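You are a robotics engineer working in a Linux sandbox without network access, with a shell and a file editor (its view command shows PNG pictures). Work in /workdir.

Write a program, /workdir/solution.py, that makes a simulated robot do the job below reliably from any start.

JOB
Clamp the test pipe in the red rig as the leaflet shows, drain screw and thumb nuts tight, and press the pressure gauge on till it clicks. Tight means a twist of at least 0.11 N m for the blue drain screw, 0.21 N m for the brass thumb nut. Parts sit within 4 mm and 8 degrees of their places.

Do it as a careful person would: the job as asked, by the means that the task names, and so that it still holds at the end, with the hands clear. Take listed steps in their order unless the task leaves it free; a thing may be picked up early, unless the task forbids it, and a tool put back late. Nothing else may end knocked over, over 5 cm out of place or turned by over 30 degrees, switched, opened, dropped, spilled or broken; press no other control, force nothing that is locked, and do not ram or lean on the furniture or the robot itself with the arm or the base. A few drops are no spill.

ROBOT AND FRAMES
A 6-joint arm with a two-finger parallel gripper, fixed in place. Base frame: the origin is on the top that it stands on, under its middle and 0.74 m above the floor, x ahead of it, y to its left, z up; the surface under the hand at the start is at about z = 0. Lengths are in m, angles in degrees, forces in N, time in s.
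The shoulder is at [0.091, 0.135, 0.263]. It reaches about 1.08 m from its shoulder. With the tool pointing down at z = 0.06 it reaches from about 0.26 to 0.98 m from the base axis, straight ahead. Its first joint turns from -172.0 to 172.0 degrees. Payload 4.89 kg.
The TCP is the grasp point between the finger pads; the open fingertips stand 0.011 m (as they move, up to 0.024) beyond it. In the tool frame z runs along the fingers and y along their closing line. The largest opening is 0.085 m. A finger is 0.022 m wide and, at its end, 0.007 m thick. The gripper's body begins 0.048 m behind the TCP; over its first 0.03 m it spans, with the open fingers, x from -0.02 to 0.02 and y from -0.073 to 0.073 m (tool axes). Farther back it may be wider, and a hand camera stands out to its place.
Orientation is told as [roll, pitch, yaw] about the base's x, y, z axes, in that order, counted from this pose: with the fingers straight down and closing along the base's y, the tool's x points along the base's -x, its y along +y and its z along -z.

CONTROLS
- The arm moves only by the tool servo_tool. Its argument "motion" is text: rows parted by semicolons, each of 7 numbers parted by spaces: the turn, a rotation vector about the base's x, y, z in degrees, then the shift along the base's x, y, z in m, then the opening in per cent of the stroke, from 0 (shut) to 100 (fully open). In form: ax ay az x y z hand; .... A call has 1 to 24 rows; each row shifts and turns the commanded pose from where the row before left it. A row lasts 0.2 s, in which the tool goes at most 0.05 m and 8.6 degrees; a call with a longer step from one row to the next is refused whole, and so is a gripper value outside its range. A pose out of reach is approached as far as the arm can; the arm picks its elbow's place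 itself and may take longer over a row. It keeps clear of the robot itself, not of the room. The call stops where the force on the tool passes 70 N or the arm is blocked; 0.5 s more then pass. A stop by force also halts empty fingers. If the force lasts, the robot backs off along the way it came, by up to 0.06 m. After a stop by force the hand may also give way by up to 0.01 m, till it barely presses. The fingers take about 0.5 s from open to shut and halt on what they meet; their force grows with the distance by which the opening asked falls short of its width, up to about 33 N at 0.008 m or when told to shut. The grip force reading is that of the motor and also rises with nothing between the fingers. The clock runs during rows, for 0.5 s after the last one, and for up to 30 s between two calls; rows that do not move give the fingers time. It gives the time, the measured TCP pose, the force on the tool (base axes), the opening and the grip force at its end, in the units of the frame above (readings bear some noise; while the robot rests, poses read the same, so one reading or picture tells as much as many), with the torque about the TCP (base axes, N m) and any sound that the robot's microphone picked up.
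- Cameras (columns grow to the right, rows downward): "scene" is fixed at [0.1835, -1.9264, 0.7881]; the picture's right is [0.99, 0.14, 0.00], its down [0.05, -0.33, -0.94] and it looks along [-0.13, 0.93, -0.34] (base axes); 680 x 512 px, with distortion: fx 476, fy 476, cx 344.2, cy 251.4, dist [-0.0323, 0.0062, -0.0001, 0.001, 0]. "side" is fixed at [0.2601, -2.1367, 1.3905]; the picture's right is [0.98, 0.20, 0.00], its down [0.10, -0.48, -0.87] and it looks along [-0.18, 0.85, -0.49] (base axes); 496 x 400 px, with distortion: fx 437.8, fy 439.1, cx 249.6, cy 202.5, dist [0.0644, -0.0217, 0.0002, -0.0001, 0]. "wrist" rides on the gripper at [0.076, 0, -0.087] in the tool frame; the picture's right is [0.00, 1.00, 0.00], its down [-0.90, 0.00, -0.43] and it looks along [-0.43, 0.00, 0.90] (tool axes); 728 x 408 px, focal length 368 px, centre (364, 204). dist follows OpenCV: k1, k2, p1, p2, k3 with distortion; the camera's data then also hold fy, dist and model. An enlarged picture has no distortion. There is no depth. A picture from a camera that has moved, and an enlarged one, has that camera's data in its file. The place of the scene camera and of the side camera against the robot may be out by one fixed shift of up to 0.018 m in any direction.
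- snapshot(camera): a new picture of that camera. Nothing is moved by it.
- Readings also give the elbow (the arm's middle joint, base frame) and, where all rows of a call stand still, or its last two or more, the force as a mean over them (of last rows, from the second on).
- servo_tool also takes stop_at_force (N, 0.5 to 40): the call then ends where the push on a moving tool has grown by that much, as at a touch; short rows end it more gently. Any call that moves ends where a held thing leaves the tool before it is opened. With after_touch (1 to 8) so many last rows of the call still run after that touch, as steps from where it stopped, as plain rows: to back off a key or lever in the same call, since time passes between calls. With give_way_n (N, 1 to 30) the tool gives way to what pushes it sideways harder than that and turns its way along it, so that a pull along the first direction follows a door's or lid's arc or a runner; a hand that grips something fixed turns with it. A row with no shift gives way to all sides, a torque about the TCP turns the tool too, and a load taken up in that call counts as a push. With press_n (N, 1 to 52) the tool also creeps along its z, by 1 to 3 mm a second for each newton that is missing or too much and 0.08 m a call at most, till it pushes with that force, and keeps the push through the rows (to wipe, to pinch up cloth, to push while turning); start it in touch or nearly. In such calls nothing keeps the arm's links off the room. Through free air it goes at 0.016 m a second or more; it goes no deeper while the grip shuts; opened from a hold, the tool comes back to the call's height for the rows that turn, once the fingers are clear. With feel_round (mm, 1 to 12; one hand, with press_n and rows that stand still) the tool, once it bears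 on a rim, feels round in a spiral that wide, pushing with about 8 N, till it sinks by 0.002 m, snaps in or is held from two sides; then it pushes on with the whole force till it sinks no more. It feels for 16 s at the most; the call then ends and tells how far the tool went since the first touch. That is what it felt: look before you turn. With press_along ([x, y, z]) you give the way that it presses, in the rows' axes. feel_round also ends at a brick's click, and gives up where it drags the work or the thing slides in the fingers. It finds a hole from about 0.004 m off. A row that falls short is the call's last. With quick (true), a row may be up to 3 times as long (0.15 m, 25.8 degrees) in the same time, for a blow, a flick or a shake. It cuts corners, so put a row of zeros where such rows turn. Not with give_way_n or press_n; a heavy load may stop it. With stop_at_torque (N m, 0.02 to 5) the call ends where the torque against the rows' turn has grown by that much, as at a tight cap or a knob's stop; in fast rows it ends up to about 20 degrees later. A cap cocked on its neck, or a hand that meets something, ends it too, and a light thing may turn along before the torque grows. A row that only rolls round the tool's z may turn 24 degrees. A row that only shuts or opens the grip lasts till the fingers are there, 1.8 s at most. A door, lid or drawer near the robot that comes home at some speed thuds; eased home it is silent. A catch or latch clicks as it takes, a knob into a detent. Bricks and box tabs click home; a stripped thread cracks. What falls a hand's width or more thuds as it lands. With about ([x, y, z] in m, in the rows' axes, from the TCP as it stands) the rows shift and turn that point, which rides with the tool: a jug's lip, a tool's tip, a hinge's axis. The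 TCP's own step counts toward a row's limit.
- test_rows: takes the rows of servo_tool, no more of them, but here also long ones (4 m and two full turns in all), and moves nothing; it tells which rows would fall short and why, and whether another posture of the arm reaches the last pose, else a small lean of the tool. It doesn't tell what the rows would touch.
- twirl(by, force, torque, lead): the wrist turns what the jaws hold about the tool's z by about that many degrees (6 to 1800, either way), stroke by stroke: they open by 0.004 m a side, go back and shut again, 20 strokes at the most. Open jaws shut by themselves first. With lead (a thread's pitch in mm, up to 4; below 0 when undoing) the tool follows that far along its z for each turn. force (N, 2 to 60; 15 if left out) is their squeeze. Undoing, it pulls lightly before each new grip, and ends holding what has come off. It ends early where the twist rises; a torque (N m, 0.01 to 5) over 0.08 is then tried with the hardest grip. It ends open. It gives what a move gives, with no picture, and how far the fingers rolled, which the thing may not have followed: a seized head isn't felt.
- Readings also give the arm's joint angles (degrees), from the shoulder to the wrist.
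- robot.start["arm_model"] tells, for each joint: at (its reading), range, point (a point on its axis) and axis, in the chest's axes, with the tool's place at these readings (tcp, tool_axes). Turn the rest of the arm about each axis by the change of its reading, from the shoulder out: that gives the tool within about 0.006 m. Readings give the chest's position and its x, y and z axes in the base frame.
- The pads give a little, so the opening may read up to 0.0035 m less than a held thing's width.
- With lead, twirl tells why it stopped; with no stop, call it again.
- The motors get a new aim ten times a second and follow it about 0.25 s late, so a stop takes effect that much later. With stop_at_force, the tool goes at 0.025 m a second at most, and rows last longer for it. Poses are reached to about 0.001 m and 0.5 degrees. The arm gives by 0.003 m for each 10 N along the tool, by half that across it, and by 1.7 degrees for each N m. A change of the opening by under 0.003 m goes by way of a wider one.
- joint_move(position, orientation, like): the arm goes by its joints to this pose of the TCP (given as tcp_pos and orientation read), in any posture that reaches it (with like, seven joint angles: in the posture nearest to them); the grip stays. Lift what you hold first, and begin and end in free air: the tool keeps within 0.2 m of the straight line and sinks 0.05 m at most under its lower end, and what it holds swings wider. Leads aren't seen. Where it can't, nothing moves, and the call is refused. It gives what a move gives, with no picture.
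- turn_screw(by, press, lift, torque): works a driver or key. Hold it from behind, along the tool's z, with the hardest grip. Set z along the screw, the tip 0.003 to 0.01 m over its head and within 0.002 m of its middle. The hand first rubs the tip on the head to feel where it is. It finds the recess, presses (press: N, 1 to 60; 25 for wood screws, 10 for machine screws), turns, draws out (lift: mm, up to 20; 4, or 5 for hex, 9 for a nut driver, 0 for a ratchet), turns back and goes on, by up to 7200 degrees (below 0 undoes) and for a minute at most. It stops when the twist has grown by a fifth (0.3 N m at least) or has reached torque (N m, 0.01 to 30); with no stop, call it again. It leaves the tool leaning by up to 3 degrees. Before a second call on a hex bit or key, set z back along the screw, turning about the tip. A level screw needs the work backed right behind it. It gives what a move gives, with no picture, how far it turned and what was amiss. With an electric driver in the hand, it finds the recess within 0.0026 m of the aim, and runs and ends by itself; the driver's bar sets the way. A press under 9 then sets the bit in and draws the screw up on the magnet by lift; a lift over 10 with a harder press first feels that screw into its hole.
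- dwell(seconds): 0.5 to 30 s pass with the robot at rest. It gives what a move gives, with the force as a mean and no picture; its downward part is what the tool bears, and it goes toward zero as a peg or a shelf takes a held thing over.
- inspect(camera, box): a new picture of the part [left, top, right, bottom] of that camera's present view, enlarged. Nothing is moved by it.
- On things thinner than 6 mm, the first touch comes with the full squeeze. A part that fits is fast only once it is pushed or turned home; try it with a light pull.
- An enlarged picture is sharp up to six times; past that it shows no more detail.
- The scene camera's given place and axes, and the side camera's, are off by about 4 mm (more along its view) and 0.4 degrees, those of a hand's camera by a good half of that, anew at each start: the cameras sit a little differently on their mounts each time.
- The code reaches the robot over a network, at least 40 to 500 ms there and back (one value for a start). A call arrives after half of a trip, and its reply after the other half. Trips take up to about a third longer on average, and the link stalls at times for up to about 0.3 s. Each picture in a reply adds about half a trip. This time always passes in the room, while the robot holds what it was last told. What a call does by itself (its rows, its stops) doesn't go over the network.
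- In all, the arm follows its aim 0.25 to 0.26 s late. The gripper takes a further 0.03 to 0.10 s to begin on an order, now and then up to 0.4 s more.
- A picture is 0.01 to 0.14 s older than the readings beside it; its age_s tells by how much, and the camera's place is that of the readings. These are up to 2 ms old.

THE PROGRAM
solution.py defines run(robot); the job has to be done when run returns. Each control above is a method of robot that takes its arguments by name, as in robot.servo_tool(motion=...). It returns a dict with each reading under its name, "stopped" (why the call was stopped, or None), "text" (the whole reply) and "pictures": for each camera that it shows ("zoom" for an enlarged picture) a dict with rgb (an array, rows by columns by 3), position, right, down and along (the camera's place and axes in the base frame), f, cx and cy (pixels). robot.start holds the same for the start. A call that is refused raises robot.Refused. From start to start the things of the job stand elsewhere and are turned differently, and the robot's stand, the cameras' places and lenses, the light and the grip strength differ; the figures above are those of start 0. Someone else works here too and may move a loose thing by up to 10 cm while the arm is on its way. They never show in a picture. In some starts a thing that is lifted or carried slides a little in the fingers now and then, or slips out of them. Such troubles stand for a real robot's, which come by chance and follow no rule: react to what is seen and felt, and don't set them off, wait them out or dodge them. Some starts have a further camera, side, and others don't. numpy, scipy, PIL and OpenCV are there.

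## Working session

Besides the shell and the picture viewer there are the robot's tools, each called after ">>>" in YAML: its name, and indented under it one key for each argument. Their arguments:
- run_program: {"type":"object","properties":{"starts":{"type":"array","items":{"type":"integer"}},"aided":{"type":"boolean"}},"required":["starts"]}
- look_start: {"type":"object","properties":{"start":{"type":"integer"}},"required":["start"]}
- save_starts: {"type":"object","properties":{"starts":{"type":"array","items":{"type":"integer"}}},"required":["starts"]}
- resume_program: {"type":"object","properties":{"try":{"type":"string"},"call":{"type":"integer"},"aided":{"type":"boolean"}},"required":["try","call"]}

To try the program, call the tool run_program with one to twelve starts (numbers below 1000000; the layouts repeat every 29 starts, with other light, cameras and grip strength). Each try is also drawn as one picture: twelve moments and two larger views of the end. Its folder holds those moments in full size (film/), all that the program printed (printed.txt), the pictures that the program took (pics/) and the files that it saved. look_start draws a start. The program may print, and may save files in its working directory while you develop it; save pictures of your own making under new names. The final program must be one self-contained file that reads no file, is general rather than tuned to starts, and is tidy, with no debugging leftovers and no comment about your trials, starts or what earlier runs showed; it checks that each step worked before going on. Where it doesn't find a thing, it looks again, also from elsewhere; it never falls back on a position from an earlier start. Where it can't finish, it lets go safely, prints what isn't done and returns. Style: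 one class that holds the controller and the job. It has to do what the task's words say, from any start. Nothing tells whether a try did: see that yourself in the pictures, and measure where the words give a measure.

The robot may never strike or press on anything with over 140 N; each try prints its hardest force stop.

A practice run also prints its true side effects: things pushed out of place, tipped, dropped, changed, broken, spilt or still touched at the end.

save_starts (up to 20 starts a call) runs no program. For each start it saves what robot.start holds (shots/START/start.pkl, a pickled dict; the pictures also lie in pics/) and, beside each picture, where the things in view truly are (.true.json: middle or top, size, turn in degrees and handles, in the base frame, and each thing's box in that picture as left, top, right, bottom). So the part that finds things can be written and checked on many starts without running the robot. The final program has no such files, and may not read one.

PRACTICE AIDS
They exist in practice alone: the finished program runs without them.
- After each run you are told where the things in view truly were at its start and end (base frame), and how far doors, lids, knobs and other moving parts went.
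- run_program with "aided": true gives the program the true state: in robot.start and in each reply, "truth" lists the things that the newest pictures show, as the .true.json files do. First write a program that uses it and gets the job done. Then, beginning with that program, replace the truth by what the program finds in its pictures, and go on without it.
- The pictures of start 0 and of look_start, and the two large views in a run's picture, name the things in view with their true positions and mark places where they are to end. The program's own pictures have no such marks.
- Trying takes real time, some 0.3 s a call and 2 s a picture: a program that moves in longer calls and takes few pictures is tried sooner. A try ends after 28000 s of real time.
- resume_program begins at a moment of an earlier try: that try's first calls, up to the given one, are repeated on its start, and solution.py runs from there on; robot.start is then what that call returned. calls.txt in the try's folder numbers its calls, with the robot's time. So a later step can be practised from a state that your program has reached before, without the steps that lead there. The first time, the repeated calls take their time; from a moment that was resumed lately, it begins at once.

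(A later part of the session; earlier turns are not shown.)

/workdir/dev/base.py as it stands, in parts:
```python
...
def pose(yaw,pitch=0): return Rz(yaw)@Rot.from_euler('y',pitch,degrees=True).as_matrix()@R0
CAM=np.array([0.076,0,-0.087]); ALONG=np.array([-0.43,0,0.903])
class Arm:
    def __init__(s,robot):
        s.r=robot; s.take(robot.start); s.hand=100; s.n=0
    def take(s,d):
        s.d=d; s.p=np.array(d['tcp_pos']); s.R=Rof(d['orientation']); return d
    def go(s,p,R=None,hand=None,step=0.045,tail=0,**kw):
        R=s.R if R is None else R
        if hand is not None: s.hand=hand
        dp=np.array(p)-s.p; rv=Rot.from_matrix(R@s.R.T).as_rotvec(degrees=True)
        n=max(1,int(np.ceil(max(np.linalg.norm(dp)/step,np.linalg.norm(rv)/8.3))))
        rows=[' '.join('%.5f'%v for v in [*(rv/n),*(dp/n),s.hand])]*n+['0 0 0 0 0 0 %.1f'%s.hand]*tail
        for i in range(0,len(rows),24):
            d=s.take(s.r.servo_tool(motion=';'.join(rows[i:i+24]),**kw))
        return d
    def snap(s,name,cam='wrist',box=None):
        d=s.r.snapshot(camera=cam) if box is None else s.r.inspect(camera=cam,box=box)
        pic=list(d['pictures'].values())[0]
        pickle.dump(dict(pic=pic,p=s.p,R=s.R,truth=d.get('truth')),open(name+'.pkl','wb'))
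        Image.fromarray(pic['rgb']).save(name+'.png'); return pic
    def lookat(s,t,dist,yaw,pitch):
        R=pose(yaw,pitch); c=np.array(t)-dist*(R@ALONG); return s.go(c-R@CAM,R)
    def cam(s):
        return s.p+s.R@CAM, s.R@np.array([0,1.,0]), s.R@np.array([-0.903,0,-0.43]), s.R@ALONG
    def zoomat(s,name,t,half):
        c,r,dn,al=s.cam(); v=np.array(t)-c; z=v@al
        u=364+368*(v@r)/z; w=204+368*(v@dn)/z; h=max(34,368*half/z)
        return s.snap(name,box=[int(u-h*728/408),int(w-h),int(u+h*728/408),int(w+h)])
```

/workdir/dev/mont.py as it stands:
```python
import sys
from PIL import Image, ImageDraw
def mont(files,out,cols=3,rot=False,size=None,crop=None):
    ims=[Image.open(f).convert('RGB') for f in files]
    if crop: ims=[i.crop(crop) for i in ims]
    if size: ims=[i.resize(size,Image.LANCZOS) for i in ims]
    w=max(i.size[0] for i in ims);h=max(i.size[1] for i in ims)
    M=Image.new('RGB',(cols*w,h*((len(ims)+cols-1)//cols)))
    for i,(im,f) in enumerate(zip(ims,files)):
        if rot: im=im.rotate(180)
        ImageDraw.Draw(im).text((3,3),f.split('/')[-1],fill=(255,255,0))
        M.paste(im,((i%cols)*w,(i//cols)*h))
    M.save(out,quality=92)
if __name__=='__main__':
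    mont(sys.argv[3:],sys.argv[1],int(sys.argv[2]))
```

```bash
cd /workdir; python3 - <<'E'
s=open('dev/base.py').read()
s=s.replace("class Arm:",'''def wrap(a): return (a+180)%360-180
def armframe(p,z):
    W=np.array(p)-0.242*z; x,y=W[0]-0.06,W[1]
    j1=np.arctan2(y,x)-np.arcsin(0.134/np.hypot(x,y))
    el=np.array([-np.sin(j1),np.cos(j1),0]); u=np.cross(z,el); return u/np.linalg.norm(u)
def roll_of(p,R):
    z=R[:,2]; u=armframe(p,z); return np.degrees(np.arctan2(-R[:,0]@np.cross(z,u),-R[:,0]@u))
def from_roll(p,z,r):
    u=armframe(p,z); r=np.radians(r); x=-(u*np.cos(r)+np.cross(z,u)*np.sin(r)); return np.column_stack([x,np.cross(z,x),z])
class Arm:''')
old=s[s.index("        dp=np.array(p)-s.p"):s.index("        for i in range(0,len(rows),24)")]
s=s.replace(old,'''        p=np.array(p,float); r0,r1=roll_of(s.p,s.R),roll_of(p,R)
        n=max(1,int(np.ceil(np.linalg.norm(p-s.p)/step)))
        while True:
            rows=[];pp,RR=s.p,s.R;ok=True
            for t in np.arange(1,n+1)/n:
                q=s.p+(p-s.p)*t; z=s.R[:,2]*(1-t)+R[:,2]*t; Q=from_roll(q,z/np.linalg.norm(z),r0+(r1-r0)*t)
                rv=Rot.from_matrix(Q@RR.T).as_rotvec(degrees=True); ok&=np.linalg.norm(rv)<8.4
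                rows.append(' '.join('%.5f'%v for v in [*rv,*(q-pp),s.hand])); pp,RR=q,Q
            if ok: break
            n+=1
        rows+=['0 0 0 0 0 0 %.1f'%s.hand]*tail
''')
s=s.replace("box=[int(u-h*728/408),int(w-h),int(u+h*728/408),int(w+h)])","box=[max(0,int(u-h*728/408)),max(0,int(w-h)),min(728,int(u+h*728/408)),min(408,int(w+h))])")
s=s.replace("truth=d.get('truth'))","truth=d.get('truth'),j=s.d['joint angles'],reply={k:v for k,v in d.items() if k!='pictures'})")
open('dev/base.py','w').write(s)
E
cat dev/base.py > solution.py; cat >> solution.py <<'E'
def run(robot):
    a=Arm(robot)
    a.go([0.5,-0.2,0.42],pose(0))
    T=[0.62,-0.48,0]
    a.go([T[0],T[1],0.3],pose(0),100)
    a.go([T[0],T[1],0.06],pose(0),100)
    for hand in (100,80,60,45,30,15,0):
        d=a.go([T[0],T[1],0.032],pose(0),hand,tail=4)
        w=d['grip_width']; f0=d['force']
        d=a.go([T[0],T[1],0.0],pose(0),hand,step=0.002,stop_at_force=4)
        print(hand,w,f0,d['tcp_pos'],d['force'],d['stopped'])
        d=a.take(robot.dwell(seconds=0.5)); print('   ',d['tcp_pos'],d['force'])
        a.go([T[0],T[1],0.04],pose(0),hand)
    print(d['text'])
    a.go([T[0],T[1],0.3],pose(0),100)
    i=0
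    for yaw,pitch,dist in ((0,25,.33),(60,10,.35),(110,25,.33),(-60,10,.35),(-120,25,.33),(-180,0,.4),(-90,-10,.4),(0,-25,.4),(90,-25,.4),(90,40,.4),(90,0,.32),(-90,0,.32)):
        a.go([0.52,-0.32,0.34],pose(yaw))
        d=a.lookat([0.52,-0.32,0.06],dist,yaw,pitch); print(d['tcp_pos'],d['orientation'],d['joint angles'],roll_of(a.p,a.R))
        a.zoomat('cal%02d'%i,[0.52,-0.32,0.06],0.11); i+=1
    a.go([0.35,-0.1,0.5],pose(170,0)); a.snap('base1')
    a.go([0.2,-0.35,0.5],pose(90,0)); a.snap('base2')
    a.go([0.25,0.3,0.5],pose(-110,0)); a.snap('base3')
E
```

```text
(no output)
```

>>> run_program:
  starts: [3]

```text
start 3: the program ran to its end; ended at 148 s after 76 calls; force stops 0; side effects: none; picture: runs/008_start3/film.png
truly, at the start (base frame, m): black seal middle [0.432, -0.194, 0.01], turned -109.0 degrees; test pipe middle [0.337, -0.229, 0.04], turned -156.0 degrees; orange plug middle [0.297, -0.398, 0.026], turned -106.0 degrees; clamp bar middle [0.431, -0.451, 0.006], turned 174.0 degrees; black washer middle [0.741, -0.209, 0.004], turned -132.0 degrees; black washer middle [0.799, -0.33, 0.004], turned -102.0 degrees; blue drain screw middle [0.215, -0.269, 0.017], turned 125.0 degrees; brass thumb nut middle [0.629, -0.232, 0.008], turned -2.0 degrees; brass thumb nut middle [0.855, -0.214, 0.008], turned 29.0 degrees; pressure gauge middle [0.728, -0.367, 0.039], turned -171.0 degrees; leaflet middle [0.501, -0.014, 0.133], turned 3.0 degrees
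truly, at the end (base frame, m): black seal middle [0.432, -0.194, 0.01], turned -109.0 degrees; test pipe middle [0.337, -0.229, 0.04], turned -156.0 degrees; orange plug middle [0.297, -0.398, 0.026], turned -106.0 degrees; clamp bar middle [0.431, -0.451, 0.006], turned 174.0 degrees; black washer middle [0.741, -0.209, 0.004], turned -132.0 degrees; black washer middle [0.799, -0.33, 0.004], turned -102.0 degrees; blue drain screw middle [0.215, -0.269, 0.017], turned 125.0 degrees; brass thumb nut middle [0.629, -0.232, 0.008], turned -2.0 degrees; brass thumb nut middle [0.855, -0.214, 0.008], turned 29.0 degrees; pressure gauge middle [0.728, -0.367, 0.039], turned -171.0 degrees
-1.2]
30 0.0251 [-0.4, 0.7, -0.3] [0.6208, -0.4801, 0.0238] [0.5, 0.5, 0.6] stopped in row 6: the force on the tool changed by as much as was asked; the commanded pose now lies on the row's line, as far along as the tool got
    [0.6208, -0.4801, 0.0238] [0.1, -0.3, 0.8]
15 0.0133 [-0.6, 0.7, 0.3] [0.6189, -0.4811, 0.0244] [0.4, -0.1, 0.2] stopped in row 6: the force on the tool changed by as much as was asked; the commanded pose now lies on the row's line, as far along as the tool got
    [0.6189, -0.4811, 0.0244] [-0.3, 0.3, 0.5]
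0 0.0 [0.1, 0.0, -1.1] [0.6196, -0.4796, 0.0239] [-0.5, 0.1, 0.1] stopped in row 6: the force on the tool changed by as much as was asked; the commanded pose now lies on the row's line, as far along as the tool got
    [0.6197, -0.4796, 0.0239] [-1.1, -0.6, -1.0]
t: 55.4
tcp_pos: [0.6197, -0.4796, 0.0239]
orientation: [-0.1, 0.3, 0.0]
force: [-1.1, -0.6, -1.0]
mean force: [-0.21, 0.04, 0.16]
wrist_torque: [0.03, -0.02, 0.02]
grip_width: 0.0
gripper_force: 32.0
joint angles: [-51.0, 51.6, 0.0, 80.2, 131.6, 90.2, -51.0]
elbow: [0.2743, -0.256, 0.5273]
chest position: [-0.0001, -0.0, 0.263]
chest axes: [[1.0, 0.0, 0.0], [0.0, 1.0, 0.0], [0.0, 0.0, 1.0]]
[0.5519, -0.3202, 0.2782] [0.1, 25.2, 0.0] [-39.8, 26.9, 0.0, 79.4, 86.4, 105.7, -36.9] -36.95268496782948
[0.5018, -0.3492, 0.2997] [0.2, 9.9, 60.0] [-47.9, 10.8, 0.0, 101.2, 115.0, 99.5, -108.2] -108.16999529652234
[0.5101, -0.2936, 0.2786] [0.2, 24.7, 110.4] [-42.4, 3.8, 0.0, 121.5, 147.5, 101.2, -155.0] -154.9958580213497
[0.5018, -0.2908, 0.2986] [0.0, 9.6, -60.1] [-48.9, 10.8, 0.0, 98.1, 99.5, 88.1, 11.0] 11.038870362639818
[0.5047, -0.345, 0.2782] [0.2, 24.7, -120.0] [-60.9, 15.0, 0.0, 97.9, 99.8, 68.9, 56.7] 56.6446088631715
[0.6158, -0.3208, 0.3333] [0.2, -0.4, 179.9] [-41.9, 20.2, 0.0, 82.6, 102.5, 90.4, 138.2] 138.21466521252742
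[0.519, -0.177, 0.3147] [0.3, -10.1, -90.3] [-32.7, -0.8, 0.0, 112.5, 117.4, 98.3, 57.2] 57.17854104083278
[0.3154, -0.3194, 0.2667] [0.1, -25.2, -0.1] [-86.7, -15.8, 0.0, 134.6, 120.3, 64.9, -86.3] -86.34649546130217
[0.5195, -0.5246, 0.2712] [-0.4, -25.0, 90.4] [-63.8, 41.9, 0.0, 55.6, 74.9, 79.0, -156.2] -156.26458966632228
[0.5202, -0.2178, 0.3306] [0.3, 40.1, 90.2] [-24.4, 2.2, 0.0, 119.2, 140.5, 125.9, -120.7] -120.7126164987789
[0.5178, -0.3823, 0.2638] [0.0, -0.1, 89.6] [-52.9, 17.1, 0.0, 97.5, 114.5, 90.0, -142.5] -142.47339753673194
[0.5222, -0.258, 0.2605] [-0.3, 0.3, -89.9] [-43.8, 8.9, 0.0, 108.4, 116.9, 90.0, 46.0] 46.06128482624333
```

```bash
cd /workdir; d=$(ls -d runs/*|tail -1); echo $d; head -14 $d/printed.txt; python3 dev/mont.py view/cal.jpg 3 $d/cal??.png $d/base?.png
```

```text
runs/008_start3
100 0.0855 [0.2, -0.1, 0.6] [0.62, -0.4816, 0.0111] [-0.8, 0.0, 0.8] stopped in row 14: the force on the tool changed by as much as was asked; the commanded pose now lies on the row's line, as far along as the tool got
    [0.62, -0.4817, 0.0111] [0.6, 0.0, 1.2]
80 0.0679 [-0.5, 0.1, -0.8] [0.6194, -0.4791, 0.0168] [0.1, 0.6, 0.7] stopped in row 11: the force on the tool changed by as much as was asked; the commanded pose now lies on the row's line, as far along as the tool got
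    [0.6192, -0.48, 0.0169] [-0.4, 0.0, 0.7]
60 0.0508 [0.1, 0.0, -0.1] [0.6197, -0.4803, 0.0209] [0.2, -0.4, 0.9] stopped in row 8: the force on the tool changed by as much as was asked; the commanded pose now lies on the row's line, as far along as the tool got
    [0.6197, -0.4803, 0.0209] [-0.1, -0.3, -0.3]
45 0.0381 [0.4, -0.7, -0.6] [0.6209, -0.4799, 0.0228] [0.0, -0.3, 0.5] stopped in row 7: the force on the tool changed by as much as was asked; the commanded pose now lies on the row's line, as far along as the tool got
    [0.6209, -0.4799, 0.0228] [0.2, 0.2, -1.2]
30 0.0251 [-0.4, 0.7, -0.3] [0.6208, -0.4801, 0.0238] [0.5, 0.5, 0.6] stopped in row 6: the force on the tool changed by as much as was asked; the commanded pose now lies on the row's line, as far along as the tool got
    [0.6208, -0.4801, 0.0238] [0.1, -0.3, 0.8]
15 0.0133 [-0.6, 0.7, 0.3] [0.6189, -0.4811, 0.0244] [0.4, -0.1, 0.2] stopped in row 6: the force on the tool changed by as much as was asked; the commanded pose now lies on the row's line, as far along as the tool got
    [0.6189, -0.4811, 0.0244] [-0.3, 0.3, 0.5]
0 0.0 [0.1, 0.0, -1.1] [0.6196, -0.4796, 0.0239] [-0.5, 0.1, 0.1] stopped in row 6: the force on the tool changed by as much as was asked; the commanded pose now lies on the row's line, as far along as the tool got
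    [0.6197, -0.4796, 0.0239] [-1.1, -0.6, -1.0]
```

View /workdir/view/cal.jpg

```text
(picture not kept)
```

```bash
cd /workdir; cat > dev/vis0.py <<'E'
import numpy as np, cv2, pickle, glob
from scipy.optimize import least_squares
from scipy.spatial.transform import Rotation as Rot
from PIL import Image
np.set_printoptions(precision=4,suppress=True,linewidth=170)
class View:
    def __init__(s,P):
        s.rgb=P['rgb']; s.c=np.array(P['position'],float); A=np.array([P['right'],P['down'],P['along']],float)
        u,_,vt=np.linalg.svd(A); s.A=u@vt; s.f=P['f']; s.o=np.array([P['cx'],P['cy']]); s.img=cv2.GaussianBlur(s.rgb.astype('f4'),(0,0),0.8)
    def project(s,X,d=None):
        Y=(X-s.c)@s.A.T
        if d is not None: Y=(Y-d[:3])@Rot.from_rotvec(d[3:]).as_matrix()
        return s.o+s.f*Y[...,:2]/Y[...,2:]-0.5
    def plane(s,uv,z):
        r=np.c_[(np.atleast_2d(uv)+0.5-s.o)/s.f,np.ones(len(np.atleast_2d(uv)))]@s.A
        return s.c+r*((z-s.c[2])/r[:,2:])
def search(v,uv,uv2,reach):
    t=uv2-uv; t/=np.linalg.norm(t,axis=1,keepdims=True); n=np.c_[-t[:,1],t[:,0]]
    k=np.arange(-reach-1,reach+1.01,0.5)
    P=uv[:,None]+k[None,:,None]*n[:,None]
    prof=cv2.remap(v.img,P[...,0].astype('f4'),P[...,1].astype('f4'),cv2.INTER_CUBIC,borderMode=cv2.BORDER_REPLICATE)
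    g=np.linalg.norm(prof[:,2:]-prof[:,:-2],axis=2); k=k[1:-1]
    i=np.argmax(g[:,1:-1]*np.exp(-0.5*(k[1:-1]/reach)**2),axis=1)+1; r=np.arange(len(g))
    a,b,c=g[r,i-1],g[r,i],g[r,i+1]
    ok=(b>=a)&(b>=c)&(b>6)&(uv[:,0]>3)&(uv[:,1]>3)&(uv[:,0]<v.rgb.shape[1]-3)&(uv[:,1]<v.rgb.shape[0]-3)
    off=k[i]+0.25*(a-c)/np.minimum(a-2*b+c,-1e-6)
    return uv+off[:,None]*n,n,ok
def circ(c,r,n=48):
    a=np.arange(n)*2*np.pi/n; e=np.c_[np.cos(a),np.sin(a),0*a]; return np.array(c)+r*e,np.c_[-e[:,1],e[:,0],0*a]
def line(a,b,n=20):
    a=np.array(a);b=np.array(b); t=np.linspace(0.08,0.92,n)[:,None]; return a+(b-a)*t,np.tile((b-a)/np.linalg.norm(b-a),(n,1))
E
cat > /tmp/ba.py <<'E'
import sys; sys.path.insert(0,'/workdir/dev')
from vis0 import *
D=[pickle.load(open(f,'rb')) for f in sorted(glob.glob('/workdir/runs/008_start3/cal??.pkl'))]
V=[View(d['pic']) for d in D]
# triangulate hand-picked features for a first guess
k=2184/1988
pts={'boss':{0:(240,180),1:(946,88),2:(1688,95),3:(287,613),4:(1041,632),9:(331,1218),10:(992,1184),8:(1655,812)},
'ring':{0:(346,180),1:(1002,176),2:(1652,195),3:(339,522),4:(987,540),9:(331,1324),10:(994,1283),8:(1656,886)},
's1':{0:(353,311),1:(897,308),2:(1524,159),3:(450,646),4:(1098,468),9:(206,1265),10:(868,1400),8:(1545,1065)},
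's2':{0:(352,46),1:(1116,189),2:(1773,250),3:(227,524),4:(868,602),9:(456,1265),10:(1120,1398),8:(1763,1066)},
'c':{0:(218,311),1:(821,131),2:(1572,30),3:(385,684),4:(1165,584),9:(202,1201),10:(849,1152),8:(1496,771)}}
for n,o in pts.items():
    uv={i:np.array(p)*k-[728*(i%3),408*(i//3)] for i,p in o.items()}
    r=least_squares(lambda X:np.concatenate([V[i].project(X)-u for i,u in uv.items()]),[.5,-.3,0.05])
    print(n,r.x,np.std(r.fun))
E
python3 /tmp/ba.py
```

```text
boss [ 0.52   -0.3814  0.0243] 2.4211260293224126
ring [ 0.5196 -0.3116  0.0143] 2.446090625095228
s1 [ 0.5776 -0.3114  0.1451] 2.66130522091536
s2 [ 0.4616 -0.3117  0.1448] 2.4622170942821784
c [ 0.6086 -0.3983  0.0112] 2.5575016546223193
```

```bash
cd /workdir; cat > /tmp/ba.py <<'E'
import sys; sys.path.insert(0,'/workdir/dev')
from vis0 import *
D=[pickle.load(open(f,'rb')) for f in sorted(glob.glob('/workdir/runs/008_start3/cal??.pkl'))]
V=[View(d['pic']) for d in D]
O=np.array([0.5196,-0.3116,0])
names='hx y0 y1 zp rr zr by rb zb sx zs rs rh'.split()
g0=np.array([0.0885,-0.0875,0.045,0.012,0.0335,0.016,-0.07,0.01,0.026,0.058,0.145,0.003,0.006])
def model(g,c):
    hx,y0,y1,zp,rr,zr,by,rb,zb,sx,zs,rs,rh=g
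    c=c-O; L=[]
    for a,b,n,e in (((-hx,y0),(hx,y0),(0,-1),-y0),((-hx,y1),(hx,y1),(0,1),y1),((hx,y0),(hx,y1),(1,0),hx),((-hx,y0),(-hx,y1),(-1,0),hx)):
        z=zp if c[:2]@n<e else 0
        L.append(line([*a,z],[*b,z]))
    for cc,r in (((0,0,zr),rr),((0,by,zb),rb),((0,by,zb),rh),((sx,0,zs),rs),((-sx,0,zs),rs)):
        P,T=circ(cc,r); N=np.c_[T[:,1],-T[:,0],T[:,2]]
        keep=N[:,:2]@(c[:2]-cc[:2])<(0.03 if r!=rs and r!=rh else 9)
        L.append((P[keep],T[keep]))
    return np.vstack([l[0] for l in L])+O,np.vstack([l[1] for l in L]),np.concatenate([[i]*len(l[0]) for i,l in enumerate(L)])
g=g0.copy(); d=np.zeros((len(V),6))
for reach in (8,5,3,2,2):
    obs=[]
    for v,di in zip(V,d):
        P,T,_=model(g,v.c); obs.append(search(v,v.project(P,di),v.project(P+1e-4*T,di),reach))
    def res(x):
        g=x[:len(g0)]; d=x[len(g0):].reshape(-1,6); out=[]
        for v,di,(q,n,ok) in zip(V,d,obs):
            P,T,_=model(g,v.c); out.append((((v.project(P,di)-q)*n).sum(1))[ok])
        return np.concatenate(out+[d[:,:3].ravel()/0.002*.3,d[:,3:].ravel()/0.005*.3])
    if reach==8:
        cnt=[len(model(g0,v.c)[0]) for v in V]
    r=least_squares(res,np.r_[g,d.ravel()],loss='cauchy',f_scale=reach/6,x_scale=1e-3,max_nfev=15)
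    g=r.x[:len(g0)]; d=r.x[len(g0):].reshape(-1,6); print(reach,np.median(abs(r.fun)),dict(zip(names,np.round(g*1000,2))))
print(d*1000)
pickle.dump((g,d),open('/tmp/ba.pkl','wb'))
ims=[]
for v,di in zip(V,d):
    im=v.rgb.copy(); P,T,_=model(g,v.c)
    for u in v.project(P,di): cv2.circle(im,tuple((u*16).astype(int)),12,(0,255,255),-1,cv2.LINE_AA,4)
    ims.append(im)
Image.fromarray(np.vstack([np.hstack(ims[0:2]),np.hstack(ims[8:10])])).save('/workdir/view/a.png')
# true camera pose against the tool readings
for D_,v,di in zip(D,V,d):
    c=v.c+di[:3]@v.A; A=Rot.from_rotvec(di[3:]).as_matrix().T@v.A
    R=D_['R']; p=D_['p']; Am=np.array([[0,1,0],[-0.9028,0,-0.43],[-0.43,0,0.9028]])
    print((R.T@(c-p))*1000, Rot.from_matrix(A@R@Am.T).as_rotvec()*1000)
E
python3 /tmp/ba.py
```

```text
Traceback (most recent call last):
  File "/tmp/ba.py", line 31, in <module>
    r=least_squares(res,np.r_[g,d.ravel()],loss='cauchy',f_scale=reach/6,x_scale=1e-3,max_nfev=15)
  File "/tmp/ba.py", line 27, in res
    P,T,_=model(g,v.c); out.append((((v.project(P,di)-q)*n).sum(1))[ok])
                                      ~~~~~~~~~~~~~~~^~
ValueError: operands could not be broadcast together with shapes (305,2) (303,2) 
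```

View /workdir/view/a.png

```text
The path /workdir/view/a.png does not exist. Please provide a valid path.
```

```bash
cd /workdir; sed -i 's/keep=N\[:,:2\]@(c\[:2\]-cc\[:2\])<(0.03 if r!=rs and r!=rh else 9)/keep=N[:,:2]@(c[:2]-[0,-0.035])<(0.03 if r!=rs and r!=rh else 9)/; s/z=zp if c\[:2\]@n<e else 0/z=zp if c[:2]@n<round(e,2) else 0/' /tmp/ba.py; python3 /tmp/ba.py
```

```text
8 0.42116258860534295 {'hx': np.float64(90.16), 'y0': np.float64(-88.09), 'y1': np.float64(47.52), 'zp': np.float64(6.4), 'rr': np.float64(33.89), 'zr': np.float64(11.41), 'by': np.float64(-70.47), 'rb': np.float64(9.52), 'zb': np.float64(20.37), 'sx': np.float64(58.34), 'zs': np.float64(142.39), 'rs': np.float64(2.94), 'rh': np.float64(5.32)}
5 0.19906093522859167 {'hx': np.float64(91.49), 'y0': np.float64(-89.33), 'y1': np.float64(48.55), 'zp': np.float64(0.39), 'rr': np.float64(34.41), 'zr': np.float64(6.18), 'by': np.float64(-71.48), 'rb': np.float64(9.88), 'zb': np.float64(15.24), 'sx': np.float64(59.02), 'zs': np.float64(139.21), 'rs': np.float64(3.1), 'rh': np.float64(5.68)}
3 0.14668926660410353 {'hx': np.float64(91.73), 'y0': np.float64(-89.62), 'y1': np.float64(48.73), 'zp': np.float64(-0.38), 'rr': np.float64(34.46), 'zr': np.float64(5.63), 'by': np.float64(-71.64), 'rb': np.float64(9.89), 'zb': np.float64(14.72), 'sx': np.float64(59.12), 'zs': np.float64(138.99), 'rs': np.float64(3.1), 'rh': np.float64(5.76)}
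2 0.11680736948322233 {'hx': np.float64(91.83), 'y0': np.float64(-89.74), 'y1': np.float64(48.79), 'zp': np.float64(-0.65), 'rr': np.float64(34.49), 'zr': np.float64(5.4), 'by': np.float64(-71.68), 'rb': np.float64(9.89), 'zb': np.float64(14.66), 'sx': np.float64(59.15), 'zs': np.float64(138.95), 'rs': np.float64(3.11), 'rh': np.float64(5.79)}
2 0.11474151701234334 {'hx': np.float64(91.86), 'y0': np.float64(-89.8), 'y1': np.float64(48.82), 'zp': np.float64(-0.77), 'rr': np.float64(34.49), 'zr': np.float64(5.37), 'by': np.float64(-71.7), 'rb': np.float64(9.89), 'zb': np.float64(14.61), 'sx': np.float64(59.16), 'zs': np.float64(138.91), 'rs': np.float64(3.11), 'rh': np.float64(5.8)}
[[ 0.7572  1.5252  1.5474 -3.5438 -4.2833  1.9761]
 [ 1.2928 -2.1665  0.1077 -1.7572 -3.3262  2.192 ]
 [ 2.0334  0.1514  1.7597 -5.0345 -3.2644  2.0874]
 [ 1.1646 -0.4564  0.5059 -0.4962 -4.4156  3.0034]
 [ 2.1949  2.0869  1.6344 -5.0996 -5.2339  2.2788]
 [ 2.6706 -3.1476 -1.9759 -2.2219 -4.7587  1.9601]
 [ 2.2435 -3.1381 -1.7053  2.6482 -6.1487  1.9099]
 [-0.1243 -7.0722 -7.7028  3.0711 -1.9267  3.7736]
 [ 4.4761  0.2122 -1.9966 17.5598 -9.4571  0.6264]
 [ 1.6755  2.478  -0.1991 -7.9406 -3.4543  1.6995]
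 [ 1.561  -3.9264 -0.2584  0.3542 -3.0994  2.6654]
 [ 1.8126 -2.2901  1.1925  0.6094 -4.8024  1.3404]]
[ 74.1392   0.1057 -85.5382] [ 5.9107  4.6614 -2.931 ]
[ 77.803    1.4496 -85.7156] [-0.4172  5.6475 -0.6635]
[ 75.1945   2.2932 -85.2168] [ 3.4623  3.4522 -1.739 ]
[ 75.1414   0.2842 -85.9623] [ 1.6246  3.0736 -2.6385]
[ 72.315    2.4643 -86.044 ] [ 4.4073  6.2249 -2.7992]
[ 78.2885   3.6397 -87.1691] [-2.7936  4.4309 -1.4132]
[ 78.3886   1.8326 -87.0717] [-4.8522  5.0283 -2.4216]
[ 85.2133  -0.8633 -91.2173] [-6.9645  1.4549 -3.288 ]
[ 76.7941   5.3101 -88.4877] [-20.3643  10.0945  -0.2543]
[ 73.5932   1.8358 -87.1571] [ 9.7062  3.5018 -1.1184]
[ 79.1141   1.3307 -85.0964] [-5.0821  1.1611 -2.1479]
[ 76.2133   1.1899 -85.1511] [-0.4771  2.4167 -2.0305]
```

View /workdir/view/a.png

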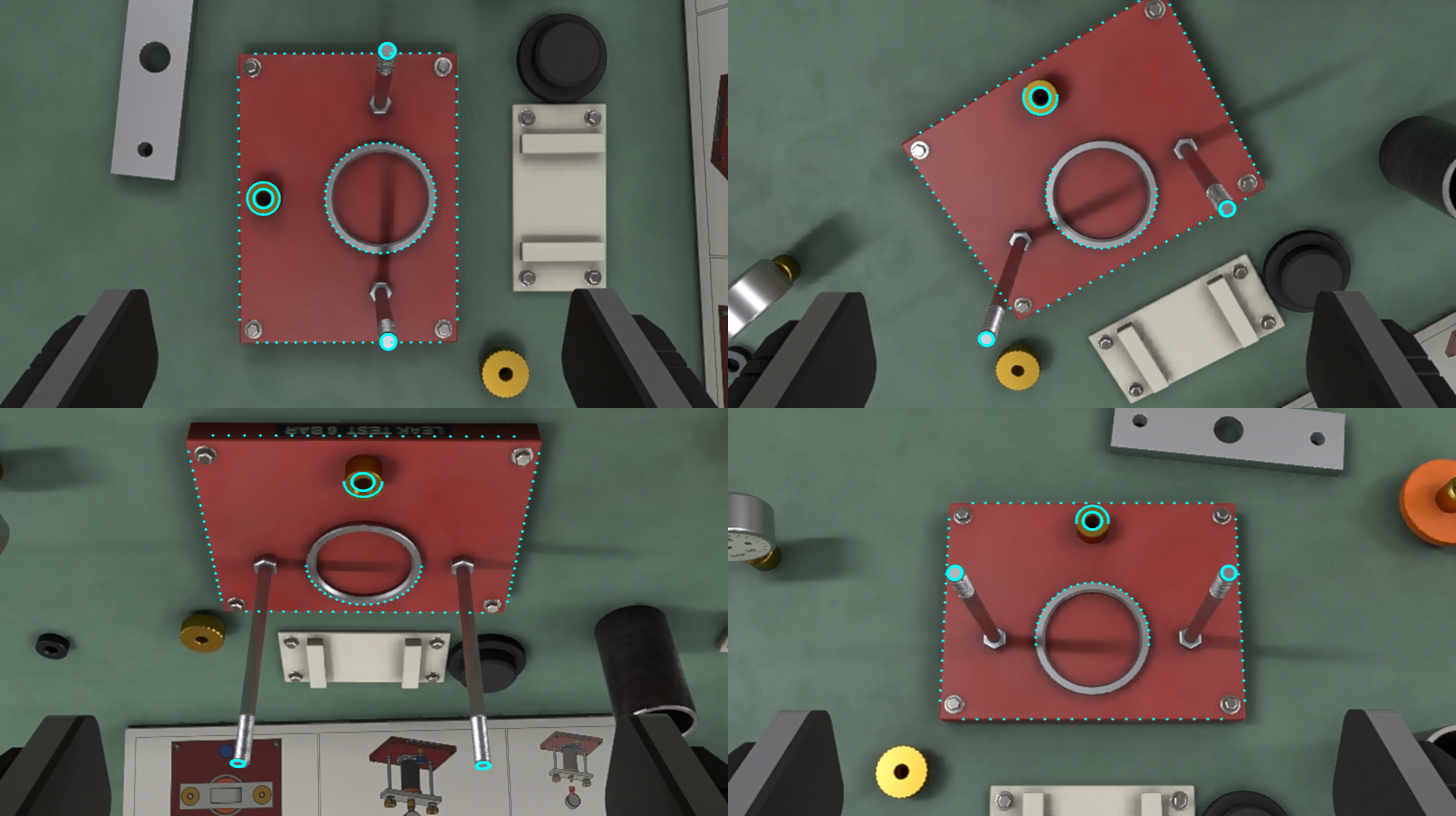

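```bash
cd /workdir; cat > /tmp/ba.py <<'E'
import sys; sys.path.insert(0,'/workdir/dev')
from vis0 import *
D=[pickle.load(open(f,'rb')) for f in sorted(glob.glob('/workdir/runs/008_start3/cal??.pkl'))]
Am=np.array([[0,1,0],[-0.9028,0,-0.43],[-0.43,0,0.9028]])
for mode in ('cam','tcp'):
  V=[View(d['pic']) for d in D]
  if mode=='tcp':
    for v,d in zip(V,D): v.c=d['p']+d['R']@[0.076,0,-0.087]; v.A=Am@d['R'].T
  O=np.array([0.5196,-0.3116,0])
  names='hx y0 y1 zp rr zr by rb zb sx zs rs rh ox oy yaw'.split()
  g0=np.array([0.0885,-0.0875,0.045,0.012,0.0335,0.016,-0.07,0.01,0.026,0.058,0.145,0.003,0.006,0,0,0])
  def model(g,c):
    hx,y0,y1,zp,rr,zr,by,rb,zb,sx,zs,rs,rh,ox,oy,yaw=g
    c=c-O; L=[]
    for a,b,n,e in (((-hx,y0),(hx,y0),(0,-1),.087),((-hx,y1),(hx,y1),(0,1),.045),((hx,y0),(hx,y1),(1,0),.088),((-hx,y0),(-hx,y1),(-1,0),.088)):
        if c[:2]@n<e: L.append(line([*a,zp],[*b,zp]))
    for cc,r in (((0,0,zr),rr),((0,by,zb),rb),((0,by,zb),rh),((sx,0,zs),rs),((-sx,0,zs),rs)):
        P,T=circ(cc,r); N=np.c_[T[:,1],-T[:,0],T[:,2]]
        keep=N[:,:2]@(c[:2]-[0,-0.035])<(0.03 if r!=rs and r!=rh else 9)
        L.append((P[keep],T[keep]))
    Q=Rot.from_rotvec([0,0,yaw]).as_matrix()
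    return np.vstack([l[0] for l in L])@Q.T+O+[ox,oy,0],np.vstack([l[1] for l in L])
  g=g0.copy(); d=np.zeros((len(V)+1,6))
  for reach in (8,5,3,2,2):
    obs=[]
    for v,di in zip(V,d[1:]+d[0]):
        P,T=model(g,v.c); obs.append(search(v,v.project(P,di),v.project(P+1e-4*T,di),reach))
    def res(x):
        g=x[:len(g0)]; d=x[len(g0):].reshape(-1,6); out=[]
        for v,di,(q,n,ok) in zip(V,d[1:]+d[0],obs):
            P,T=model(g,v.c); e=(((v.project(P,di)-q)*n).sum(1))[ok]; s=reach/6; out.append(np.sign(e)*s*np.sqrt(np.log1p((e/s)**2)))
        return np.concatenate(out+[d[1:,:3].ravel()/0.0005*.5,d[1:,3:].ravel()/0.002*.5,d[0]/0.003*.5])
    r=least_squares(res,np.r_[g,d.ravel()],x_scale=1e-3,max_nfev=15)
    g=r.x[:len(g0)]; d=r.x[len(g0):].reshape(-1,6)
  print(mode,np.median(abs(r.fun)),dict(zip(names,np.round(g*1000,2).tolist())))
  print(d*1000); print(d[1:].std(0)*1000)
  print('shift of the rig point, mm',np.array([(v.project(O+[0,0,.05],di+d[0])-v.project(O+[0,0,.05],d[0]))/v.f*350 for v,di in zip(V,d[1:])]).T)
ims=[]
for v,di in zip(V,d[1:]+d[0]):
    im=v.rgb.copy(); P,T=model(g,v.c)
    for u in v.project(P,di): cv2.circle(im,tuple((u*16).astype(int)),12,(0,255,255),-1,cv2.LINE_AA,4)
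    ims.append(im)
Image.fromarray(np.vstack([np.hstack(ims[0:2]),np.hstack(ims[8:10])])).save('/workdir/view/a.png')
E
python3 /tmp/ba.py
```

```text
cam 0.09992022309942877 {'hx': 89.44, 'y0': -87.54, 'y1': 47.68, 'zp': 14.51, 'rr': 33.6, 'zr': 20.26, 'by': -69.81, 'rb': 9.6, 'zb': 29.47, 'sx': 57.86, 'zs': 149.36, 'rs': 3.03, 'rh': 5.65, 'ox': -0.11, 'oy': 0.9, 'yaw': 0.05}
[[ 1.6673  1.1505 -3.2917 -4.274  -3.9583  2.1155]
 [ 0.0702  0.2436 -0.1824  0.694   0.1563 -0.113 ]
 [ 0.2124 -0.0879 -0.2133 -0.95    0.7112  0.2451]
 [ 0.0761  0.0975  0.0247 -1.256   0.6265 -0.1343]
 [-0.0048 -0.0521 -0.2484  0.7525 -0.6308  0.398 ]
 [-0.0658  0.1763 -0.0848 -0.5837 -1.5842  0.0058]
 [-0.1727 -0.1236 -0.1744 -1.9859 -0.836  -0.1455]
 [-0.0333  0.0595  0.416   1.0136 -1.0472 -0.2705]
 [-0.186   0.0599  0.0175  2.226   0.4009 -0.1915]
 [-0.0419 -0.0929  0.2786 -0.3694  0.5678  1.8991]
 [ 0.0334  0.0882  0.0289 -1.0067  0.7018 -0.3347]
 [ 0.0242 -0.1313 -0.0919 -0.9245  0.6945  0.264 ]
 [ 0.1295 -0.2107  0.1384  0.4995 -1.5078 -0.6827]]
[0.1102 0.1325 0.1952 1.1457 0.871  0.6165]
shift of the rig point, mm [[-0.1304 -0.4523 -0.2989  0.2179  0.6228  0.4446  0.3973  0.0204 -0.1717 -0.2773 -0.2667  0.3977]
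 [-0.0031 -0.2504 -0.539   0.3212 -0.3832 -0.5897  0.2907  0.7291 -0.0518 -0.4276 -0.1871  0.3929]]
tcp 0.11277762176411373 {'hx': 89.73, 'y0': -87.77, 'y1': 47.83, 'zp': 13.28, 'rr': 33.71, 'zr': 18.99, 'by': -70.03, 'rb': 9.63, 'zb': 28.17, 'sx': 58.05, 'zs': 148.5, 'rs': 3.05, 'rh': 5.66, 'ox': 0.37, 'oy': 1.37, 'yaw': -1.14}
[[ 1.841   1.3862 -2.7481 -2.3905 -4.368   3.0471]
 [-0.3361  0.1503 -0.0681 -3.0436  0.2642  0.9209]
 [ 0.1062 -0.0386 -0.3333 -0.6516 -1.3923 -0.9938]
 [-0.3994 -0.0733 -0.2237 -1.553   0.7785 -0.2754]
 [-0.2372  0.1545 -0.0766 -1.8983  0.565   0.3788]
 [ 0.2017  0.2277  0.1962 -1.5217 -2.0972  0.8569]
 [ 0.3461 -0.1616 -0.2498  0.9681 -0.4888 -0.5702]
 [ 0.1704 -0.1197 -0.0762  1.4822 -0.3077  0.147 ]
 [-0.1732 -0.1694 -0.6266  4.3361  0.0928 -0.542 ]
 [ 0.153   0.098   1.4783 -2.2623  0.0054  0.6456]
 [ 0.5833  0.2179 -0.0571  2.9629 -1.5577  0.4213]
 [-0.4819 -0.2788  0.0813  1.4919  1.8975  0.1377]
 [ 0.1137  0.0262 -0.1205 -1.3646  0.3114  0.2276]]
[0.312  0.1606 0.4899 2.1956 1.0602 0.5732]
shift of the rig point, mm [[ 0.244   0.3828  0.1369  0.0258  0.5127 -0.1126 -0.039   0.1137 -0.1392  0.0511 -0.1629 -0.233 ]
 [-1.2264 -0.1924 -0.4751 -0.8147 -0.7674  0.4755  0.6251  1.6767 -0.8888  0.8512  0.8117 -0.5006]]
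```

```bash
cd /workdir; python3 - <<'E'
s=open('dev/base.py').read()
s=s.replace("s.r=robot; s.take(robot.start); s.hand=100; s.n=0","s.r=robot; s.take(robot.start); s.hand=100; s.n=0; s.cp,s.cR=s.p,s.R")
s=s.replace("        R=s.R if R is None else R\n","        s.p,s.R=s.cp,s.cR\n        R=s.R if R is None else R\n")
s=s.replace("        return d\n    def snap","        s.cp,s.cR=(p,R) if not d['stopped'] else (s.p,s.R)\n        return d\n    def snap")
s=s.replace("p=s.p,R=s.R,","p=s.p,R=s.R,cp=s.cp,cR=s.cR,")
s=s.replace("'%.5f'%v","'%.6f'%v")
open('dev/base.py','w').write(s)
E
cat dev/base.py > solution.py; cat >> solution.py <<'E'
def run(robot):
    a=Arm(robot)
    a.go([0.5,-0.2,0.42],pose(0))
    P=np.array([0.52,-0.36,0.2]); R=pose(90)
    a.go(P+[0,0,.1],R); a.go(P,R)
    box=[300,120,428,192]
    i=0
    def S():
        nonlocal i
        a.snap('rep%02d'%i,box=box); i+=1
    S(); S()
    for dv in ([.05,0,0],[-.05,0,0],[0,.05,0],[0,-.05,0],[0,0,.05],[0,0,.002]):
        a.go(P+dv,R); a.go(P,R); S()
    a.go(P,pose(60)); a.go(P,R); S()
    a.go(P,pose(120)); a.go(P,R); S()
    a.take(robot.dwell(seconds=2)); S()
    for k in range(1,7):
        a.go(P+[0.0003*k,0,0],R); S()
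    for k in range(5,2,-1):
        a.go(P+[0.0003*k,0,0],R); S()
E
```

```text
(no output)
```

>>> run_program:
  starts: [3]

```text
start 3: the program ran to its end; ended at 58 s after 49 calls; force stops 0; side effects: none; picture: runs/009_start3/film.png
truly, at the start (base frame, m): black seal middle [0.432, -0.194, 0.01], turned -109.0 degrees; test pipe middle [0.337, -0.229, 0.04], turned -156.0 degrees; orange plug middle [0.297, -0.398, 0.026], turned -106.0 degrees; clamp bar middle [0.431, -0.451, 0.006], turned 174.0 degrees; black washer middle [0.741, -0.209, 0.004], turned -132.0 degrees; black washer middle [0.799, -0.33, 0.004], turned -102.0 degrees; blue drain screw middle [0.215, -0.269, 0.017], turned 125.0 degrees; brass thumb nut middle [0.629, -0.232, 0.008], turned -2.0 degrees; brass thumb nut middle [0.855, -0.214, 0.008], turned 29.0 degrees; pressure gauge middle [0.728, -0.367, 0.039], turned -171.0 degrees; leaflet middle [0.501, -0.014, 0.133], turned 3.0 degrees
truly, at the end (base frame, m): black seal middle [0.432, -0.194, 0.01], turned -109.0 degrees; test pipe middle [0.337, -0.229, 0.04], turned -156.0 degrees; orange plug middle [0.297, -0.398, 0.026], turned -106.0 degrees; clamp bar middle [0.431, -0.451, 0.006], turned 174.0 degrees; black washer middle [0.741, -0.209, 0.004], turned -132.0 degrees; black washer middle [0.799, -0.33, 0.004], turned -102.0 degrees; blue drain screw middle [0.215, -0.269, 0.017], turned 125.0 degrees; brass thumb nut middle [0.629, -0.232, 0.008], turned -2.0 degrees; brass thumb nut middle [0.855, -0.214, 0.008], turned 29.0 degrees; pressure gauge middle [0.728, -0.367, 0.039], turned -171.0 degrees; leaflet middle [0.501, -0.014, 0.133], turned 3.0 degrees
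```

```bash
cd /workdir; d=$(ls -d runs/*|tail -1); cat > /tmp/rep.py <<'E'
import sys; sys.path.insert(0,'/workdir/dev')
from vis0 import *
np.set_printoptions(precision=2)
D=[pickle.load(open(f,'rb')) for f in sorted(glob.glob(sys.argv[1]+'/rep??.pkl'))]
Am=np.array([[0,1,0],[-0.9028,0,-0.43],[-0.43,0,0.9028]])
for d in D:
    v=View(d['pic']); X=np.array([0.52,-0.381,0.027])
    im=v.rgb.astype(float); m=(im[...,1]>0.6*im[...,0])&(im[...,2]<0.6*im[...,1])
    n,lab,st,ce=cv2.connectedComponentsWithStats(m.astype('u1')); k=1+np.argmax(st[1:,4]); X=v.plane(ce[k],0.027)[0]
    for reach in (15,6,3):
        P,T=circ(X,0.0057); q,n,ok=search(v,v.project(P),v.project(P+1e-4*T),reach)
        r=least_squares(lambda x:(((v.project(P+[x[0],x[1],0])-q)*n).sum(1))[ok],[0,0],loss='cauchy',x_scale=1e-3); X=X+[*r.x,0]
    uv=v.project(X); out=[X[:2]]
    for p,R in ((d['p'],d['R']),(d['cp'],d['cR'])):
        v.c=p+R@[0.076,0,-0.087]; v.A=Am@R.T; out.append(v.plane(uv,0.027)[0,:2])
    print(uv,'cam,tcp,cmd',*[(o-[0.52,-0.381])*1000 for o in out],'| read-cmd',(d['p']-d['cp'])*1000,Rot.from_matrix(d['R']@d['cR'].T).as_rotvec(degrees=True))
E
python3 /tmp/rep.py $d
```

```text
[366.74  -5.72] cam,tcp,cmd [0.23 3.07] [0.53 3.65] [-0.4  2.5] | read-cmd [0.3 1.  0.7] [ 0.  -0.2  0.1]
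[363.71  -5.73] cam,tcp,cmd [0.58 3.09] [0.91 3.65] [-0.03  2.5 ] | read-cmd [0.3 1.  0.7] [ 0.  -0.2  0.1]
[364.54   2.03] cam,tcp,cmd [0.37 3.17] [0.88 3.72] [-0.13  3.46] | read-cmd [ 0.1 -0.1  1.6] [-0.  -0.3  0. ]
[373.19   4.9 ] cam,tcp,cmd [0.47 2.89] [0.11 3.58] [-1.21  3.82] | read-cmd [ 1.6 -0.4  0.7] [-0.   0.1  0.1]
[362.09   8.42] cam,tcp,cmd [0.52 3.  ] [0.48 3.96] [0.18 4.26] | read-cmd [ 0.  -1.1  0.9] [ 0.2 -0.1 -0. ]
[354.42  -7.6 ] cam,tcp,cmd [0.25 3.18] [0.36 3.55] [1.13 2.26] | read-cmd [-1.1  1.6 -0.1] [-0.1 -0.1  0.1]
[354.11  -1.59] cam,tcp,cmd [0.59 3.51] [0.81 3.73] [1.17 3.01] | read-cmd [-0.7  0.6  0.5] [ 0.  -0.1  0.1]
[360.91   1.8 ] cam,tcp,cmd [0.35 3.2 ] [0.56 3.77] [0.32 3.43] | read-cmd [-0.1  0.4 -0.3] [ 0.  -0.1  0.1]
[365.12   2.99] cam,tcp,cmd [0.38 2.91] [0.49 3.57] [-0.2   3.58] | read-cmd [ 0.3  0.1 -0.5] [ 0.  -0.1  0.3]
[360.71   1.83] cam,tcp,cmd [0.94 2.91] [1.18 3.59] [0.35 3.44] | read-cmd [ 0.5 -0.1 -0.2] [ 0.1 -0.1  0.1]
[364.82   2.43] cam,tcp,cmd [0.51 2.86] [0.67 3.74] [-0.16  3.51] | read-cmd [ 0.5  0.  -0.3] [ 0.1 -0.1  0.1]
[363.88   2.18] cam,tcp,cmd [0.63 2.83] [0.78 3.71] [0.25 3.48] | read-cmd [ 0.2  0.  -0.3] [ 0.1 -0.1  0.1]
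[363.72   2.3 ] cam,tcp,cmd [0.65 2.97] [0.8  3.72] [0.57 3.5 ] | read-cmd [-0.1  0.  -0.3] [ 0.1 -0.1  0.1]
[370.02   4.76] cam,tcp,cmd [0.72 2.99] [0.82 3.48] [0.09 3.8 ] | read-cmd [ 0.4 -0.5 -0.5] [ 0.1 -0.1  0.1]
[375.15  -2.3 ] cam,tcp,cmd [0.51 3.17] [0.58 3.73] [-0.25  2.92] | read-cmd [ 0.5  0.6 -0.4] [ 0.1 -0.1  0.1]
[372.16  -1.48] cam,tcp,cmd [0.88 3.28] [0.96 3.83] [0.42 3.03] | read-cmd [ 0.2  0.6 -0.4] [ 0.1 -0.1  0.1]
[375.81  -1.31] cam,tcp,cmd [0.42 3.29] [0.5  3.85] [0.27 3.05] | read-cmd [-0.1  0.6 -0.4] [ 0.1 -0.1  0.1]
[374.6   -2.15] cam,tcp,cmd [0.58 3.21] [0.65 3.74] [0.12 2.94] | read-cmd [ 0.2  0.6 -0.4] [ 0.1 -0.1  0.1]
[372.24  -1.99] cam,tcp,cmd [0.87 3.21] [0.94 3.77] [0.11 2.96] | read-cmd [ 0.5  0.6 -0.4] [ 0.1 -0.1  0.1]
[362.86  -5.14] cam,tcp,cmd [0.93 3.15] [1.11 4.  ] [0.98 2.57] | read-cmd [-0.2  1.2 -0.3] [ 0.1 -0.1  0.1]
```

```bash
cd /workdir; cat > /tmp/rep.py <<'E'
import sys; sys.path.insert(0,'/workdir/dev')
from vis0 import *
np.set_printoptions(precision=2)
D=[pickle.load(open(f,'rb')) for f in sorted(glob.glob(sys.argv[1]+'/rep??.pkl'))]
Am=np.array([[0,1,0],[-0.9028,0,-0.43],[-0.43,0,0.9028]])
ref=D[0]['pic']['rgb'][...,1].astype('f4')
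for d in D:
    v=View(d['pic']); W=np.eye(2,3,dtype='f4')
    g=v.rgb[...,1].astype('f4'); sh,_=cv2.phaseCorrelate(ref,g); W[:,2]=sh
    _,W=cv2.findTransformECC(ref,g,W,cv2.MOTION_EUCLIDEAN,(3,100,1e-6))
    uv=W@[364,250,1]; out=[v.plane(uv,0.02)[0,:2]]
    for p,R in ((d['p'],d['R']),(d['cp'],d['cR'])):
        v.c=p+R@[0.076,0,-0.087]; v.A=Am@R.T; out.append(v.plane(uv,0.02)[0,:2])
    print(uv,'cam,tcp,cmd',*[(o-[0.52,-0.35])*1000 for o in out],d['pic']['position']*1000,d['j'])
E
python3 /tmp/rep.py runs/009_start3; python3 dev/mont.py view/a.png 2 runs/009_start3/rep0[01].png
```

```text
[364.01 250.  ] cam,tcp,cmd [0.56 8.12] [0.83 8.72] [-0.07  7.47] [ 519.1 -435.5  287.6] [-51.3, 19.7, 0.0, 104.5, 124.3, 89.8, -141.4]
[363.91 249.51] cam,tcp,cmd [0.55 8.08] [0.84 8.65] [-0.06  7.4 ] [ 519.1 -435.5  287.7] [-51.3, 19.7, 0.0, 104.5, 124.3, 89.8, -141.4]
[361.27 256.14] cam,tcp,cmd [0.79 8.21] [1.35 8.81] [0.3  8.35] [ 519.5 -436.5  288.2] [-51.4, 19.7, 0.0, 104.4, 124.3, 89.8, -141.5]
[371.15 259.37] cam,tcp,cmd [0.63 7.91] [0.21 8.65] [-1.03  8.81] [ 520.9 -436.9  287.3] [-51.2, 20.0, 0.0, 104.0, 124.0, 90.1, -141.2]
[359.92 262.71] cam,tcp,cmd [0.82 8.1 ] [0.8  9.16] [0.48 9.29] [ 519.5 -437.4  287.6] [-51.5, 19.9, 0.0, 104.2, 124.0, 89.8, -141.5]
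[351.46 249.27] cam,tcp,cmd [0.72 8.19] [0.81 8.61] [1.62 7.37] [ 518.3 -434.8  286.4] [-51.3, 19.6, 0.0, 104.9, 124.7, 90.0, -141.4]
[354.87 253.49] cam,tcp,cmd [0.57 8.45] [0.75 8.75] [1.17 7.97] [ 518.6 -435.4  286.9] [-51.4, 19.7, 0.0, 104.5, 124.3, 89.9, -141.4]
[358.96 257.12] cam,tcp,cmd [0.62 8.18] [0.79 8.78] [0.61 8.49] [ 519.2 -436.   286.5] [-51.3, 19.8, 0.0, 104.5, 124.4, 89.9, -141.4]
[361.88 258.73] cam,tcp,cmd [0.71 7.92] [0.73 8.64] [0.22 8.72] [ 519.9 -436.4  286.1] [-51.3, 19.9, 0.0, 104.4, 124.4, 89.9, -141.6]
[362.73 257.6 ] cam,tcp,cmd [0.69 7.93] [0.88 8.71] [0.1  8.56] [ 519.8 -436.5  286.1] [-51.3, 19.9, 0.0, 104.3, 124.3, 89.9, -141.5]
[362.63 257.68] cam,tcp,cmd [0.77 7.81] [0.9  8.79] [0.12 8.57] [ 519.9 -436.6  286.1] [-51.3, 19.9, 0.0, 104.4, 124.3, 89.9, -141.4]
[362.72 257.65] cam,tcp,cmd [0.76 7.81] [0.89 8.78] [0.41 8.56] [ 519.9 -436.6  286.1] [-51.3, 19.9, 0.0, 104.4, 124.3, 89.9, -141.4]
[362.65 257.56] cam,tcp,cmd [0.77 7.92] [0.9  8.77] [0.72 8.55] [ 519.9 -436.5  286.1] [-51.3, 19.9, 0.0, 104.4, 124.3, 89.9, -141.4]
[369.52 260.13] cam,tcp,cmd [0.71 8.02] [0.77 8.56] [0.09 8.92] [ 520.7 -436.9  286.1] [-51.3, 20.0, 0.0, 104.2, 124.2, 89.9, -141.3]
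[372.3  253.76] cam,tcp,cmd [0.76 8.19] [0.8  8.79] [0.01 8.01] [ 521.1 -435.9  286.3] [-51.2, 20.0, 0.0, 104.3, 124.3, 89.9, -141.3]
[372.36 253.74] cam,tcp,cmd [0.75 8.21] [0.79 8.79] [0.3  8.01] [ 521.1 -435.9  286.3] [-51.2, 20.0, 0.0, 104.3, 124.3, 89.9, -141.3]
[372.19 253.78] cam,tcp,cmd [0.76 8.2 ] [0.81 8.79] [0.63 8.01] [ 521.1 -435.9  286.3] [-51.2, 20.0, 0.0, 104.3, 124.3, 89.9, -141.3]
[372.29 253.67] cam,tcp,cmd [0.76 8.21] [0.8  8.78] [0.31 8.  ] [ 521.1 -435.9  286.3] [-51.2, 20.0, 0.0, 104.3, 124.3, 89.9, -141.3]
[372.35 253.86] cam,tcp,cmd [0.75 8.21] [0.79 8.8 ] [0.01 8.02] [ 521.1 -435.9  286.3] [-51.2, 20.0, 0.0, 104.3, 124.3, 89.9, -141.3]
[365.38 251.38] cam,tcp,cmd [0.59 8.16] [0.73 9.09] [0.65 7.67] [ 520.1 -435.4  286.1] [-51.3, 19.9, 0.0, 104.4, 124.3, 89.9, -141.3]
```

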